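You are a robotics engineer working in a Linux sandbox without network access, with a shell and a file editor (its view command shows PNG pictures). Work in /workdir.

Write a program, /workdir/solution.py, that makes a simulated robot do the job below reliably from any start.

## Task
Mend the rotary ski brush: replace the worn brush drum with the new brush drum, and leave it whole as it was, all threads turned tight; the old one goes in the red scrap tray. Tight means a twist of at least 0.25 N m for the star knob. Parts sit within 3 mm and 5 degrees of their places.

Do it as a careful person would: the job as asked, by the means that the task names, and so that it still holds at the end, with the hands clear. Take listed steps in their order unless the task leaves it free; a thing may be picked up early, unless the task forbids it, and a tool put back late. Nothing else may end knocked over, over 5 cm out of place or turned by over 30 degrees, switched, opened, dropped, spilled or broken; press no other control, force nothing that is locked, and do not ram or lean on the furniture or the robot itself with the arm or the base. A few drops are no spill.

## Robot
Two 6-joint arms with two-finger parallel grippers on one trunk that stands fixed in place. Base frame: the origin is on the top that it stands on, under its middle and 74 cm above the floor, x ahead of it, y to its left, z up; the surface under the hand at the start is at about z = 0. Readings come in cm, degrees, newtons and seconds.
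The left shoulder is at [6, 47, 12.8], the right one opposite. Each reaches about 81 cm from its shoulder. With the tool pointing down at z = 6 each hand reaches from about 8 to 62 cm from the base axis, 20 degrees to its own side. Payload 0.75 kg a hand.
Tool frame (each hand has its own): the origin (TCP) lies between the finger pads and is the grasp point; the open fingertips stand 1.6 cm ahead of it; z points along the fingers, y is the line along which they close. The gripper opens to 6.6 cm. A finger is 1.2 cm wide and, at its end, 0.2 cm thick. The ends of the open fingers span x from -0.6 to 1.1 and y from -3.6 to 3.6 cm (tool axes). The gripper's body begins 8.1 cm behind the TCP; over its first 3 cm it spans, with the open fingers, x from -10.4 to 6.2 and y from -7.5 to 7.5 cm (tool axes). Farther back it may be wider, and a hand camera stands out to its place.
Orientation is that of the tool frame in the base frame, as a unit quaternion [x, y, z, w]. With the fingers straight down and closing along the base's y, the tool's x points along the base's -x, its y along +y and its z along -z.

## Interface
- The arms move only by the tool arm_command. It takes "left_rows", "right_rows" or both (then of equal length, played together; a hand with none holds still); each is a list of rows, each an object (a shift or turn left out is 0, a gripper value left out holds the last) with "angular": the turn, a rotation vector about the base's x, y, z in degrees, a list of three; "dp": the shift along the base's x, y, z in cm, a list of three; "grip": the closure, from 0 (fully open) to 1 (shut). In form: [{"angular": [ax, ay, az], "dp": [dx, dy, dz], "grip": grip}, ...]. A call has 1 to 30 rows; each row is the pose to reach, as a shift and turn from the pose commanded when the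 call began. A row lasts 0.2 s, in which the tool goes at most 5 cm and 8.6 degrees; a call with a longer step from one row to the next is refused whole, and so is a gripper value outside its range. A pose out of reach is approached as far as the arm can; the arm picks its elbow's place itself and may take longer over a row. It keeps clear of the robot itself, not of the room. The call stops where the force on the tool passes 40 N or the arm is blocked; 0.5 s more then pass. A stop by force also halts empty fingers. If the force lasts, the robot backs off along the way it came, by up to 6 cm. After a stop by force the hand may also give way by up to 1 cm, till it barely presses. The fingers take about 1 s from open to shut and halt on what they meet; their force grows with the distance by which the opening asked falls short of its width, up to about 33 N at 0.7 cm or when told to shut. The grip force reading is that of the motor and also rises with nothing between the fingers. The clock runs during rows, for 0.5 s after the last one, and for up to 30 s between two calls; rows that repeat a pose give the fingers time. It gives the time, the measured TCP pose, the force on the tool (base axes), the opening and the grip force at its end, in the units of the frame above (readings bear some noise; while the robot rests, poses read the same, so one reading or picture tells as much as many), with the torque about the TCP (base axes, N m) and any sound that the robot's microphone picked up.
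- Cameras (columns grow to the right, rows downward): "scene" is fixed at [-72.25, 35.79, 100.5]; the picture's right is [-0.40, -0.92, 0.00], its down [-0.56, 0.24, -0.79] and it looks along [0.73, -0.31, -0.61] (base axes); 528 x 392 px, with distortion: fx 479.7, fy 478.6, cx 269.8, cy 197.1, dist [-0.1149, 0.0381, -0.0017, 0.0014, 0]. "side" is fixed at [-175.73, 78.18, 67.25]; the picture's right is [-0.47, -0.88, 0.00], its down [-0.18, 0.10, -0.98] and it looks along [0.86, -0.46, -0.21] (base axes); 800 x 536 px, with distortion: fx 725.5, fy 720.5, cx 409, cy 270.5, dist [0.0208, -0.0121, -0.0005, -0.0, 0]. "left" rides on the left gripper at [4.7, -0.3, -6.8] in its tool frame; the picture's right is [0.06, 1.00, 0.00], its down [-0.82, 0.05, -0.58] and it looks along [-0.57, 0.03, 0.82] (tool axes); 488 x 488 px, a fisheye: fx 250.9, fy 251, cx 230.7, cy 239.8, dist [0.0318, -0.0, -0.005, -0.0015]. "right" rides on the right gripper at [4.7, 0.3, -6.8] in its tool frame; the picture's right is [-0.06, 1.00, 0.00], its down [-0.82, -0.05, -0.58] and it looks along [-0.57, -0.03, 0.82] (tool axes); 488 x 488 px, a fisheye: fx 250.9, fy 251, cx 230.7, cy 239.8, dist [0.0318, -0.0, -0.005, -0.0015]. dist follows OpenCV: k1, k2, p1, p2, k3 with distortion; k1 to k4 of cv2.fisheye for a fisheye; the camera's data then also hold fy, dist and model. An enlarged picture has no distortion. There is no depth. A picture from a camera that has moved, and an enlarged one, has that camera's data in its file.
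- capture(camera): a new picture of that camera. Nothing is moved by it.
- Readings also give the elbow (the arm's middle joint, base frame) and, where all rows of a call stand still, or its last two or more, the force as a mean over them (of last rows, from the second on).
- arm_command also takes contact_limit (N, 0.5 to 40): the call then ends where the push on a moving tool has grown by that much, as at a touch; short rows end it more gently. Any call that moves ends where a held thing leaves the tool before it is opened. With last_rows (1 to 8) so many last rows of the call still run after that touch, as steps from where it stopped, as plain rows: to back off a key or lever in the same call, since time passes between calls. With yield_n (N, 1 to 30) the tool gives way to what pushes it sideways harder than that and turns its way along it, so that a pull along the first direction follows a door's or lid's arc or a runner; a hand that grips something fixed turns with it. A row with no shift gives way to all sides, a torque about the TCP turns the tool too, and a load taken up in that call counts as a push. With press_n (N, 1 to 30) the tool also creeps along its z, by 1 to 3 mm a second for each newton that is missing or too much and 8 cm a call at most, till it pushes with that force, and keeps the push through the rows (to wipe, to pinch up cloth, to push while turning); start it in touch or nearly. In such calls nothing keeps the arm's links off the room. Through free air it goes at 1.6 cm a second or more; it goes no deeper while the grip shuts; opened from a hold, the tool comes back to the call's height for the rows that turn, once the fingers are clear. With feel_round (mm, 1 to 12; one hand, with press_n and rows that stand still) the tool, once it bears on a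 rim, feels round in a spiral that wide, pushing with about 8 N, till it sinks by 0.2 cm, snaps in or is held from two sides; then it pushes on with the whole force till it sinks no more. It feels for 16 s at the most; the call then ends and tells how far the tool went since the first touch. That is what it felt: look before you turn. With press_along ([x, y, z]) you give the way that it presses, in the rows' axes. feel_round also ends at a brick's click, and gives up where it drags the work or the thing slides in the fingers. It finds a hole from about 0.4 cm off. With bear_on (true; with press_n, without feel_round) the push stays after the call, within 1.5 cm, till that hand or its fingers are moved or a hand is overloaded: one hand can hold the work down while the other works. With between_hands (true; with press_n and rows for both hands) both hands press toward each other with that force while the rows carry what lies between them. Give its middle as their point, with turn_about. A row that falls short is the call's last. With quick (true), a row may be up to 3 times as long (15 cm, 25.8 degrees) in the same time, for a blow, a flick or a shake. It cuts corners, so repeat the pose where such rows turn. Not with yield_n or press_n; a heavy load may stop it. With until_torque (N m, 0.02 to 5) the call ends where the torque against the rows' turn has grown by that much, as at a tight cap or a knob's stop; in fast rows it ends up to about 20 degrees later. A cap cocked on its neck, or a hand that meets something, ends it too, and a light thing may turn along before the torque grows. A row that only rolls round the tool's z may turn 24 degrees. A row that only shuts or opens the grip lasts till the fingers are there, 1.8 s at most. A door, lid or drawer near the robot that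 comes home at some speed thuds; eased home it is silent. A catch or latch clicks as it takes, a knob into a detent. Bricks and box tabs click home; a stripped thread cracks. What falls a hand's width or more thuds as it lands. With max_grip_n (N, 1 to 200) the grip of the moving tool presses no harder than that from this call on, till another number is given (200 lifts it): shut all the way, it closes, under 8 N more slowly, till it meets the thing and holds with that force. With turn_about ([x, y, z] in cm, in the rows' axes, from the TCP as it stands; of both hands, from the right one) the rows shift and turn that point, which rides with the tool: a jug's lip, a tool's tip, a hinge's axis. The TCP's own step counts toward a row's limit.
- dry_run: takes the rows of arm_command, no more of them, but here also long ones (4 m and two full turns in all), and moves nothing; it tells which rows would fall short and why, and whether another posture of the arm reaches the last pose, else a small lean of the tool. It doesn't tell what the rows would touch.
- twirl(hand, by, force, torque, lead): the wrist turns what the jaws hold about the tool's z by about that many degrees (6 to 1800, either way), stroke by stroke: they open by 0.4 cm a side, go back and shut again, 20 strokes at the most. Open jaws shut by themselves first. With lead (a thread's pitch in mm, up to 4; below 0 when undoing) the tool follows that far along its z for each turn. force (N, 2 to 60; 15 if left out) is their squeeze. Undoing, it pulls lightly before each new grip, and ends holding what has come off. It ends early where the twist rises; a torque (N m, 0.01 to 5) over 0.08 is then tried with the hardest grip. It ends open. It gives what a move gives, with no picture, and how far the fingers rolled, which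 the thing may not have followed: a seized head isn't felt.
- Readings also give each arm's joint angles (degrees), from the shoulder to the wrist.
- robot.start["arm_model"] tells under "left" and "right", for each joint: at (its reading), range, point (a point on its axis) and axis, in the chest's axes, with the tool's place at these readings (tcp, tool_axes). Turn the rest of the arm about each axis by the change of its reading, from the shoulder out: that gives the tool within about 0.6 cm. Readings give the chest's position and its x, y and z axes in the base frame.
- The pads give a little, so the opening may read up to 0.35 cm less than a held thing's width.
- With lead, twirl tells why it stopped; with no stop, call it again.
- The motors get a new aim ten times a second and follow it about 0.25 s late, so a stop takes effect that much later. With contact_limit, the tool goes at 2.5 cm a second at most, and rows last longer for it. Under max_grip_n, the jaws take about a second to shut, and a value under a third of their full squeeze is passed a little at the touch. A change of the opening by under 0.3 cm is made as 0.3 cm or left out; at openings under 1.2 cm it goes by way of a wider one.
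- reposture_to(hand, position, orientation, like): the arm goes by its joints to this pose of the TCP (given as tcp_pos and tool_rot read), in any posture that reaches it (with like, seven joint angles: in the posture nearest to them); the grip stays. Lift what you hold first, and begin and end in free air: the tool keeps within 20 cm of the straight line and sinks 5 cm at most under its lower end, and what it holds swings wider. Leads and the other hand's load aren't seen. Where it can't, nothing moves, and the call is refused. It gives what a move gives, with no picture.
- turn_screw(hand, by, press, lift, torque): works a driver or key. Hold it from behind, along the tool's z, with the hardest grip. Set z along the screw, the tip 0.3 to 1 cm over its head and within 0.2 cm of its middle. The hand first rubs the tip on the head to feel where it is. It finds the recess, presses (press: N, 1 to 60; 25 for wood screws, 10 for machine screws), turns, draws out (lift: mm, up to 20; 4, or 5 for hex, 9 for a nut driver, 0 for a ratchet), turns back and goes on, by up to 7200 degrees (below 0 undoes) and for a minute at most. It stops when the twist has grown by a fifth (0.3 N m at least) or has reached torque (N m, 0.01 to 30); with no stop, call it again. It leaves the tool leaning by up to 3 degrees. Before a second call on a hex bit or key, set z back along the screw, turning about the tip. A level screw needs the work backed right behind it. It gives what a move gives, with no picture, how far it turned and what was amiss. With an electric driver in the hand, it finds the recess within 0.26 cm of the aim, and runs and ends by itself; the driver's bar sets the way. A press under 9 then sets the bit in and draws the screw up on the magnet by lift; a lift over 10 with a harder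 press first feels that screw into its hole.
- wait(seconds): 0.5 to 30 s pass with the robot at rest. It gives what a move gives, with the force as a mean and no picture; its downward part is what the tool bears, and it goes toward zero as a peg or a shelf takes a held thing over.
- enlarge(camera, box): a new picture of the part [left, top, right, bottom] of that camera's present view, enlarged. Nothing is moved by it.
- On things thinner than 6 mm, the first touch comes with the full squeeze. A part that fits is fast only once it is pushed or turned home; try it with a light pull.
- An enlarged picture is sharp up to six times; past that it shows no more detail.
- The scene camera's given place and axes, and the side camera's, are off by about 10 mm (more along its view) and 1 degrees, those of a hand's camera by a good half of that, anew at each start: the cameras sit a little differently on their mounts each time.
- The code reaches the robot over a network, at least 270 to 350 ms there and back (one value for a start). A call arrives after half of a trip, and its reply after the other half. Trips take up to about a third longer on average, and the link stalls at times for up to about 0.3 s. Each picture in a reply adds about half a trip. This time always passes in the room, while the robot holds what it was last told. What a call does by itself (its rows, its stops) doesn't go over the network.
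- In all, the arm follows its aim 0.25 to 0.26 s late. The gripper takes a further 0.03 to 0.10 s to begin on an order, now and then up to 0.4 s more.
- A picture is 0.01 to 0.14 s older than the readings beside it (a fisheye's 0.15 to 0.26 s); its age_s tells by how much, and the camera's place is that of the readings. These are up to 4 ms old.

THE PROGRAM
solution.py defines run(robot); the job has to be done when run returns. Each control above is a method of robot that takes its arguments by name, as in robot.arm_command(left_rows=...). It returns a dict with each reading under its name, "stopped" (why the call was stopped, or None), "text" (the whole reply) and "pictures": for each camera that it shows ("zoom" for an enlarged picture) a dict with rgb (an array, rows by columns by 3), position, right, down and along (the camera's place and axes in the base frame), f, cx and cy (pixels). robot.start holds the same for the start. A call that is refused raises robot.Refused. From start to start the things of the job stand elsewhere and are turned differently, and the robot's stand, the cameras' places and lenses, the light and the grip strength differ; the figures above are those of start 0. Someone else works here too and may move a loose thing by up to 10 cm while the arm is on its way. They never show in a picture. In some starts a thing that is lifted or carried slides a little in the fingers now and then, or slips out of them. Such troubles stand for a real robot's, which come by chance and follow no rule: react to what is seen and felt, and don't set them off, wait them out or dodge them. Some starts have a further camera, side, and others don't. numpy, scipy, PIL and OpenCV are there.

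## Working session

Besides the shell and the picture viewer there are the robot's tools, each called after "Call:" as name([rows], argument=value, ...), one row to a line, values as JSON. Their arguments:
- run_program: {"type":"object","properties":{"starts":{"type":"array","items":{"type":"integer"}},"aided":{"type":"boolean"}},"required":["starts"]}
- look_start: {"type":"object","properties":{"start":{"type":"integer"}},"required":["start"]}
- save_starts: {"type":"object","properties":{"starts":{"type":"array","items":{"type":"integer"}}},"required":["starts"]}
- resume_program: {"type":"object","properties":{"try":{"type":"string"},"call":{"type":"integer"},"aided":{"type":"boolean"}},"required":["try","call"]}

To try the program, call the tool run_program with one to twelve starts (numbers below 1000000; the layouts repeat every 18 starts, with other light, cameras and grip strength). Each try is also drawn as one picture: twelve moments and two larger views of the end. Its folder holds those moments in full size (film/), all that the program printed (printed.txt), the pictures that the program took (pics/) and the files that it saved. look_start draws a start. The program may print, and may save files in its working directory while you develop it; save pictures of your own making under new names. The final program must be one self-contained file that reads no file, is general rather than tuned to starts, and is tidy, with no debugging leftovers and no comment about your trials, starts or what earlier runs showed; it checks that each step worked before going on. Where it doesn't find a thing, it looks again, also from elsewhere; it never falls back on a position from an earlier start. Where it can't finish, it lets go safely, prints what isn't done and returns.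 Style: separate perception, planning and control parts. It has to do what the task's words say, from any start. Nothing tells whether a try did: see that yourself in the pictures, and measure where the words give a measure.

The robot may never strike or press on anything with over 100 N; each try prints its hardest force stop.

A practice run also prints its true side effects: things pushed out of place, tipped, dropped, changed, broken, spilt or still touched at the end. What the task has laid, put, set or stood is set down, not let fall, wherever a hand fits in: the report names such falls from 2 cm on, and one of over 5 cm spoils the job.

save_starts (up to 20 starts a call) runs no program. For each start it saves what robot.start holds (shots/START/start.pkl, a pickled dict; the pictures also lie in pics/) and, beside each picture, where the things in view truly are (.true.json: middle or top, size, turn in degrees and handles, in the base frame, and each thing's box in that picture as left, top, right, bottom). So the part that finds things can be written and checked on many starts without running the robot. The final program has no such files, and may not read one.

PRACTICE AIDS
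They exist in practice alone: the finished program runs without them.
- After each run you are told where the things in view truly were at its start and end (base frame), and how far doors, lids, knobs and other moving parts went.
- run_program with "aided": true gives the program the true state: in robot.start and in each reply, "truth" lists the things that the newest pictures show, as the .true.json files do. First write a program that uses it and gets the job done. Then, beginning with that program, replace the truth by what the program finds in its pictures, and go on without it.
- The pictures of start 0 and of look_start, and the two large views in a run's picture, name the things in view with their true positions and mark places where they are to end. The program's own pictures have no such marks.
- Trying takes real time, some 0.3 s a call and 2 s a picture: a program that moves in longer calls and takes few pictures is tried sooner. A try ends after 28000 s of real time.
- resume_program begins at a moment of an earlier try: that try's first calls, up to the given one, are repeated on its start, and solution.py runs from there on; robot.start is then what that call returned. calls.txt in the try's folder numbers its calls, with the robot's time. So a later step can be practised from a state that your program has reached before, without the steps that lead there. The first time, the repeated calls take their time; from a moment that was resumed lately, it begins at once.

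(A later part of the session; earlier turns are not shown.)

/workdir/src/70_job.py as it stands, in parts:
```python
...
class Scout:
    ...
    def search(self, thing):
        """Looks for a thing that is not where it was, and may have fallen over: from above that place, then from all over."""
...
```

```bash
cd /workdir; for r in runs/0{28,29,30,32}_* runs/036_*; do [ -f $r/log.txt ] && echo "$(basename $r): $(grep -A1 'measure_hold' $r/log.txt | grep 'sight#' | python3 -c "
import sys,re
o=[]
for l in sys.stdin:
    m=re.search(r'sight#\d+ (.*?) q([\d.]+) .* d \[(.*?)\]',l); d=[float(x) for x in m.group(3).split()]
    o.append(m.group(1).split()[-1][:2]+('%+.1f'%d[2] if abs(d[2])>0.3 else '')+('!' if 'NONE' in l else ''))
print(' '.join(o))") $(grep -c 'left the tool' $r/log.txt)"; done; grep -B6 -A3 "left the tool" runs/032_start105/log.txt runs/036_start111/log.txt -h | cut -c1-220
```

```text
028_start36: di gu gu gu gu gu 0
029_start36: gu kn 0
030_start54: kn gu di-0.3 dr dr dr dr dr 0
030_start56: kn+0.7! kn+0.6! kn gu di dr-0.6 dr-0.3 di-0.3 gu kn 0
030_start57:  0
030_start58:  0
030_start61: kn gu di dr dr di gu kn 0
030_start64: kn gu di-0.3 dr dr di gu kn 0
032_start101: kn gu di dr dr di gu kn 0
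032_start102: kn gu di dr dr di gu kn 0
032_start103: kn gu di dr dr di gu kn 0
032_start104: kn gu di dr dr di gu kn 0
032_start105: kn-0.4 gu di dr dr di gu kn 1
032_start106: kn gu di dr dr di-0.3 2
032_start91:  0
032_start94:  0
032_start95: kn gu di dr-0.3 dr di 1
032_start96: kn gu di dr dr di gu kn 0
032_start98: kn 0
032_start99: kn gu di dr dr di gu kn 0
036_start108: kn gu dr dr di gu-0.5 gu gu gu 0
036_start109: kn 0
036_start110: kn gu-0.6! dr 0
036_start111: kn gu di 1
036_start112: kn-0.3 gu 0
036_start116: kn gu dr dr 0
036_start117: kn gu-0.5 dr-0.3 dr! 0
036_start118: kn gu+1.4! dr dr di gu-0.6! gu kn 0
    [280 543.6] follow   p[ 45.43 -28.32   0.73] az-55 err[0.01 0.1  0.05] w6.59 F[-3.9, -1.1, 1.9] Tz0.0 
    [280 543.6] lower  False p[ 45.43 -28.32   0.73] az-55 err[0.01 0.1  0.05] w6.59 F[-3.9, -1.1, 1.9] Tz0.0 
    [281 545.6] grip 0  p[ 45.44 -28.34   0.72] az-55 err[0.02 0.08 0.04] w4.2 F[-8.3, -0.6, 1.7] Tz-0.07 
    [282 546.6] follow   1  p[ 45.4  -28.33   1.87] az-55 err[-0.02  0.09 -0.3 ] w4.2 F[3.8, -0.2, -3.7] Tz0.0 | clamp disc [45.4, -27.3, 1.7] y-104.0 t0 f1.1 
 [282 546.6] put_on 
 [283 546.6] check_stand 
   >> 285 ['heard: thud', 'stopped in row 8 (right hand): the held thing left the tool; the commanded pose is now the measured one']
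!!!! MISHAP 286 552.4 the clamp disc slipped out of the fingers p[ 29.17 -18.97  15.16] az-30 err[ 6.9  -0.6  -4.84] w0.0 F[0.0, 0.5, 0.9] Tz0.03
[286 552.4] recover 
    [287 554.3] follow  3 1  p[ 29.1  -18.92  19.6 ] az-30 err[-0.07  0.05  0.6 ] w3.0 F[0.7, -0.3, -4.1] Tz0.03 
--
    [189 418.5] follow   p[ 31.11 -40.03   3.33] az-98 err[ 0.03 -0.02 -0.13] w4.39 F[1.1, 1.6, 2.5] Tz-0.01 
    [190 419.5] follow   p[ 31.02 -39.96   2.66] az-98 err[-0.06  0.05 -0.1 ] w4.39 F[0.9, 0.5, 3.0] Tz0.0 
    [190 419.5] lower  False p[ 31.02 -39.96   2.66] az-98 err[-0.06  0.05 -0.1 ] w4.39 F[0.9, 0.5, 3.0] Tz0.0 
    [191 420.5] follow   0  p[ 30.87 -41.72   2.55] az-98 err[ 0.04 -0.03 -0.21] w4.39 F[6.2, 3.2, -3.5] Tz-0.16 
    [192 421.9] grip 0  p[ 30.88 -41.77   2.59] az-98 err[ 0.05 -0.09 -0.16] w2.29 F[4.4, 3.3, 0.6] Tz-0.05 
    [193 422.9] follow   1  p[ 30.93 -41.75   3.97] az-98 err[ 0.1  -0.06 -0.29] w2.29 F[0.7, -0.3, -6.2] Tz0.01 | dust guard [30.8, -46.8, 3.8] y170.0 t84 f0.6 
   >> 194 ['stopped in row 5 (right hand): the held thing left the tool; the commanded pose is now the measured one']
!!!! MISHAP 195 426.9 the dust guard slipped out of the fingers p[ 30.89 -41.59  11.93] az-98 err[ 0.06  0.09 -2.07] w0.0 F[1.1, -0.1, 0.5] Tz0.04
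[195 426.9] recover 
    [196 428.9] follow  3 1  p[ 30.76 -41.32  19.09] az-99 err[-0.14  0.27  0.09] w2.99 F[1.0, 0.2, -4.2] Tz-0.01 
```

```bash
cd /workdir; f() { sed -E 's/ F\[[^]]*\] Tz[-0-9.]+//; s/ +/ /g' | cut -c1-170; }; grep -B12 -m1 "met something" runs/036_start108/log.txt | f; echo; grep -B9 -m1 "met something" runs/036_start110/log.txt | f; echo;  grep -B14 -m1 "missed the dust" runs/036_start109/log.txt | f; echo; grep -A12 -m1 "lower.*dust guard.*t8\|grip 0.*\n" runs/036_start118/log.txt | head -0; grep -h -A2 measure_hold runs/036_start{108,110,117,118}/log.txt | grep "sight.*guard" | f
```

```text
 sight#70 stand q0.96 [ 4.11 -16.53 0.06] y-46.1 t0.0 d [ 0.01 0.03 -0.01] | stand [3.5, -16.3, 6.6] y-45.0 t0 f0.0 0.1s 
[427 741.5] fit dust guard
 [427 741.5] stand_up dust guard
 [427 741.5] inspect fallen dust guard
 [429 746.1] follow 7 p[ 26.9 -39.85 12.02] az-60 err[-0.16 0.37 0.02] w6.61 
 sight#71 F1 q0.74 [ 27. -40.17 -0.23] y105.8 t0.0 d [-0.06 0.05 0.02] | fallen dust guard [27.1, -39.7, 2.4] y-163.0 t84 f-0.8 0.3s 
 [432 751.5] follow p[ 25.85 -36.26 7.45] az-73 err[-0.01 -0.09 0.01] w6.61 
 [432 751.5] grasp dust guard 
 [433 753.4] follow 4 1 p[ 25.44 -34.83 5.07] az-74 err[ 0.03 -0.3 0.03] w4.4 
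 [434 754.4] follow p[ 25.39 -34.68 3.91] az-74 err[-0.01 -0.14 -0.03] w4.4 
 [435 755.4] follow p[ 25.44 -34.65 3.54] az-74 err[ 0.03 -0.12 0.4 ] w4.31 
 [435 755.4] lower True p[ 25.44 -34.65 3.54] az-74 err[ 0.03 -0.12 0.4 ] w4.31 
!!!! MISHAP 435 755.4 the fingers met something over the dust guard p[ 25.44 -34.65 3.54] az-74 err[ 0.03 -0.12 0.4 ] w4.31

 [174 418.7] stand_up dust guard
 [174 418.7] inspect fallen dust guard
 [176 424.2] follow 7 p[ 46.83 -39.4 11.78] az-80 err[ 0.28 0.01 -0.22] w6.6 
 sight#28 F0 q0.82 [ 46.43 -39.32 -0.21] y45.6 t0.0 d [-0.12 0.09 -0.33] | fallen dust guard [46.7, -38.7, 2.6] y-44.0 t90 f-1.1 0.4s 
 [179 431.7] follow p[ 49.1 -36.13 9.87] az-133 err[-0.15 0.31 0.05] w6.6 
 [179 431.7] grasp dust guard 
 [180 433.5] follow 4 1 p[ 50.39 -35.26 7.4 ] az-134 err[-0.04 -0.03 -0.02] w4.4 
 [181 434.6] follow p[ 50.37 -35.27 6.86] az-134 err[-0.06 -0.04 0.53] w4.39 
 [181 434.6] lower True p[ 50.37 -35.27 6.86] az-134 err[-0.06 -0.04 0.53] w4.39 
!!!! MISHAP 181 434.6 the fingers met something over the dust guard p[ 50.37 -35.27 6.86] az-134 err[-0.06 -0.04 0.53] w4.39

 sight#33 F0 q0.76 [ 51.13 -36.31 -0.45] y29.3 t0.0 d [-0.11 0.03 -0.47] | fallen dust guard [51.3, -36.1, 2.6] y-61.0 t90 f-1.1 0.4s 
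 [212 503.4] follow p[ 54.19 -33.55 9. ] az30 err[-0.35 0.23 -0.39] w6.6 
 [212 503.4] grasp dust guard 
 ** MOVED 213 arm_command dust guard [51.3, -36.1, 2.6] -> [52.1, -35.1, 2.8] yaw -61.0 -71.0 tilt 92
 [213 505.3] follow 4 1 p[ 55.57 -32.33 6.61] az30 err[-0.45 0.61 -0.37] w4.39 
 [214 506.4] follow p[ 56.08 -32.95 5.76] az29 err[ 0.05 -0.01 -0.12] w4.39 
 ** MOVED 215 arm_command dust guard [51.7, -35.5, 3.0] -> [51.5, -36.3, 2.9] yaw -89.0 -93.0 tilt 90
 [215 507.5] follow p[ 56.08 -33.06 4.98] az29 err[ 0.06 -0.12 -0.1 ] w4.39 
 [216 508.6] follow p[ 56.07 -32.95 4.22] az29 err[ 0.05 -0.01 -0.17] w4.39 
 [216 508.6] lower False p[ 56.07 -32.95 4.22] az29 err[ 0.05 -0.01 -0.17] w4.39 
 ** MOVED 217 arm_command dust guard [51.5, -35.9, 3.0] -> [50.1, -36.9, 3.0] yaw -95.0 -92.0 tilt 90
 [217 509.6] follow 0 p[ 54.49 -33.71 3.7 ] az30 err[-0.05 0.06 -0.68] w4.39 
 ** MOVED 218 arm_command dust guard [50.1, -36.9, 3.0] -> [49.5, -37.9, 3.0] yaw -92.0 -103.0 tilt 90
 [218 511.1] grip 0 p[ 54.42 -33.72 3.7 ] az30 err[-0.12 0.05 -0.68] w0.0 
!!!! MISHAP 218 511.1 the fingers missed the dust guard p[ 54.42 -33.72 3.7 ] az30 err[-0.12 0.05 -0.68] w0.0

 sight#28 dust guard q0.88 [ 26.69 -45.58 2.91] y-173.2 t3.6 d [-0.23 0.3 -0.13] | dust guard [27.1, -46.6, 7.7] y-173.0 t1 f3.0 1.0s 
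 sight#76 dust guard q0.97 [ 26.75 -45.48 2.57] y-173.1 t2.4 d [-0.21 0.18 -0.53] | dust guard [27.1, -46.4, 7.4] y-173.0 t0 f2.7 1.1s 
 sight#80 dust guard q0.81 [ 3.57 -16.84 15.26] y-73.0 t6.3 d [-0.84 -0.23 0.22] | dust guard [4.6, -15.7, 19.5] y-50.0 t3 f14.6 1.0s 
 sight#81 dust guard q1.00 [ 30.9 -53.8 2.95] y-147.3 t2.6 d [ 0.01 -0.42 -0.23] | dust guard [31.7, -53.9, 7.8] y-146.0 t3 f3.1 1.0s 
 sight#86 dust guard q0.90 [ 4.32 -16.54 14.84] y-46.9 t0.6 d [-0.05 0.01 -0.07] | dust guard [4.6, -15.4, 19.4] y-46.0 t1 f14.7 1.0s 
 sight#33 dust guard q0.56 [ 40.56 -51.9 2.83] y-26.7 t2.0 d [ 0.07 0.2 -0.56] | dust guard [42.2, -51.1, 7.7] y-68.0 t3 f2.8 1.0s NONE
 sight#37 dust guard q1.00 [ 34.49 -49.52 2.09] y-162.0 t2.5 d [-0.19 0.32 -0.47] | dust guard [35.0, -50.8, 6.7] y-162.0 t0 f2.1 1.2s 
 sight#32 dust guard q0.28 [ 46.96 -53.39 3.02] y-101.8 t5.2 d [-0.72 0.23 1.43] | dust guard [48.7, -55.5, 6.5] y-153.0 t2 f1.7 1.4s NONE
 sight#83 dust guard q0.74 [ 36.85 -19.87 2.62] y-127.8 t2.3 d [-0.27 0.08 -0.62] | dust guard [39.1, -21.7, 7.3] y-138.0 t1 f2.6 1.1s NONE
 sight#87 dust guard q0.86 [ 9.51 -15.72 15.41] y-44.1 t0.6 d [-0.02 -0.04 -0.03] | dust guard [11.6, -15.1, 20.0] y-45.0 t1 f15.4 1.0s grep: warning: stray \ before n
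```

```bash
cd /workdir; f() { sed -E 's/ +/ /g; s/\| (fallen )?(worn drum|new drum|star knob)/|/' | cut -c1-140; }; grep -B2 -m1 "met something" runs/036_start108/log.txt | f; for s in 111 116 117; do echo $s; grep -E "sight#[0-9]+ F[23] " runs/036_start$s/log.txt | python3 -c "
import sys,re,numpy as np
n=0
for l in sys.stdin:
    a=[np.array(x.replace(',',' ').split(),float) for x in re.findall(r'\[(.*?)\]',l)]
    if np.linalg.norm(a[0][:2]-a[2][:2])<3 and n<5: print(l,end=''); n+=1" | f; done; grep -m3 "find worn" runs/036_start111/log.txt | f; grep -m3 "find star" runs/036_start108/log.txt | f;  grep -A3 -m1 "find star" runs/036_start108/log.txt | f
```

```text
 [435 755.4] follow p[ 25.44 -34.65 3.54] az-74 err[ 0.03 -0.12 0.4 ] w4.31 F[-3.3, -0.8, 16.8] Tz0.02 
 [435 755.4] lower True p[ 25.44 -34.65 3.54] az-74 err[ 0.03 -0.12 0.4 ] w4.31 F[-3.3, -0.8, 16.8] Tz0.02 
!!!! MISHAP 435 755.4 the fingers met something over the dust guard p[ 25.44 -34.65 3.54] az-74 err[ 0.03 -0.12 0.4 ] w4.31 F[-3.3, -0.8, 16
111
 sight#47 F2 q0.45 [ 15.74 -11.21 0.55] y138.3 t0.0 d [-0.12 -0.51 0.05] | [17.0, -10.9, 2.7] y-42.0 t90 f-1.0 1.6s NONE
 sight#77 F2 q0.41 [ 16.24 -11.74 0.66] y-41.7 t0.0 d [-2.69 2.48 0.16] | [17.0, -10.9, 2.7] y-42.0 t90 f-1.0 1.4s NONE
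 sight#89 F2 q0.43 [ 15.83 -11.35 0.6 ] y137.4 t0.0 d [ 0.04 -0.74 0.1 ] | [17.0, -10.9, 2.7] y-42.0 t90 f-1.0 1.4s NONE
116
 sight#39 F2 q0.75 [ 33.41 -41.06 0.46] y27.7 t0.0 d [ 0.03 -0.18 -0.04] | [33.8, -40.8, 2.7] y118.0 t90 f-0.9 1.7s 
 sight#41 F2 q0.98 [ 33.4 -40.9 -0. ] y27.7 t0.0 d [-0.01 0.16 -0.46] | [33.8, -40.8, 2.7] y118.0 t90 f-0.9 0.3s 
 sight#55 F3 q0.85 [ 21.22 -22.52 0.17] y164.5 t0.0 d [ 0.03 0.01 -0.33] | [21.5, -22.4, 2.7] y-105.0 t90 f-1.1 1.4s 
 sight#57 F3 q1.00 [ 21.16 -22.53 0.07] y164.5 t0.0 d [-0.06 -0. -0.1 ] | [21.5, -22.4, 2.7] y-105.0 t90 f-1.1 0.4s 
 sight#59 F3 q1.00 [ 21.19 -22.52 0.03] y164.4 t0.0 d [ 0.03 0. -0.03] | [21.5, -22.4, 2.7] y-105.0 t90 f-1.1 0.4s 
117
 sight#52 F2 q0.28 [ 16.91 -17.16 0.08] y-45.7 t0.0 d [-0.3 -0.66 -0.42] | [17.8, -16.8, 5.3] y-54.0 t0 f1.8 1.7s NONE
 sight#102 F2 q0.17 [ 16.53 -17.34 -0.28] y-58.6 t0.0 d [-0.23 -1.77 -0.78] | [17.8, -16.8, 5.3] y-54.0 t0 f1.8 1.5s NONE
 sight#114 F3 q0.93 [ 40.68 -33.53 0.32] y-5.8 t0.0 d [ 0.08 -0.16 -0.18] | [40.5, -33.3, 2.7] y-96.0 t90 f-0.8 1.4s 
 sight#116 F3 q1.00 [ 40.61 -33.4 -0.02] y-5.7 t0.0 d [-0.07 0.13 -0.35] | [40.5, -33.3, 2.7] y-96.0 t90 f-0.8 0.3s 
 sight#120 F3 q0.20 [ 35.11 -69.7 1.48] y106.7 t0.0 d [-0.03 0.29 0.98] | [35.1, -69.9, 3.5] y126.0 t0 f0.0 1.4s NONE
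 find worn drum [(42.8, -30.0, 30), (34.5, -35.5, 55), (15.9, -10.7, 48), (44.0, -67.4, 30)] | [17.0, -10.9, 2.7] y-42.0 t90 f-1.0 0.9s
 find worn drum [(-14.4, -0.1, 5), (35.1, -54.5, 168), (12.5, -35.5, 81), (6.7, -19.3, 46)] | [17.0, -10.9, 2.7] y-42.0 t90 f-1.0 1.2s
 find worn drum [(44.8, -30.0, 35), (36.5, -35.3, 56), (5.7, -16.7, 10), (1.4, -5.3, 29)] | [17.0, -10.9, 2.7] y-42.0 t90 f-1.0 1.3s
 find star knob [(36.4, -67.3, -1), (37.3, -28.7, 45), (-14.9, -40.1, 45)] | [10.0, -22.9, 1.8] y-137.0 t90 f0.0 0.4s
 find star knob [(11.1, -23.9, 3), (13.1, -66.7, 8), (-16.6, 4.8, 17), (-12.8, -39.5, 46)] | [10.0, -22.9, 1.8] y-137.0 t90 f0.0 0.6s
 find star knob [(31.5, -83.3, 4), (-14.9, -37.3, 5), (9.8, -23.9, 23)] | [10.0, -22.9, 1.8] y-137.0 t90 f0.0 0.5s
 find star knob [(36.4, -67.3, -1), (37.3, -28.7, 45), (-14.9, -40.1, 45)] | [10.0, -22.9, 1.8] y-137.0 t90 f0.0 0.4s
 [578 964.1] follow p[ 32.09 -65.91 29.88] az160 err[-0.56 0.06 -0.12] w6.61 F[2.4, -3.3, 4.1] Tz0.09 
 sight#95 star knob q0.03 [ 36.3 -66.89 -0.34] y-2.5 t0.0 d [-0.11 0.45 -0.84] | [10.0, -22.9, 1.8] y-137.0 t90 f0.0 0.9s NONE
 [581 971.4] follow p[ 39.4 -31.9 21.86] az-60 err[ 0.12 0.23 -0.14] w6.61 F[-7.2, -0.9, -2.6] Tz-0.15 
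```

```bash
cd /workdir; ls; wc -l src/*.py
```

```text
__pycache__
dev
old
pics
runs
shots
solution.py
src
start0
tmp
  170 src/10_geometry.py
  236 src/20_vision.py
  142 src/30_shapes.py
  174 src/35_finding.py
  206 src/50_arm.py
   34 src/55_calib.py
  222 src/60_planning.py
  553 src/70_job.py
 1737 total
```

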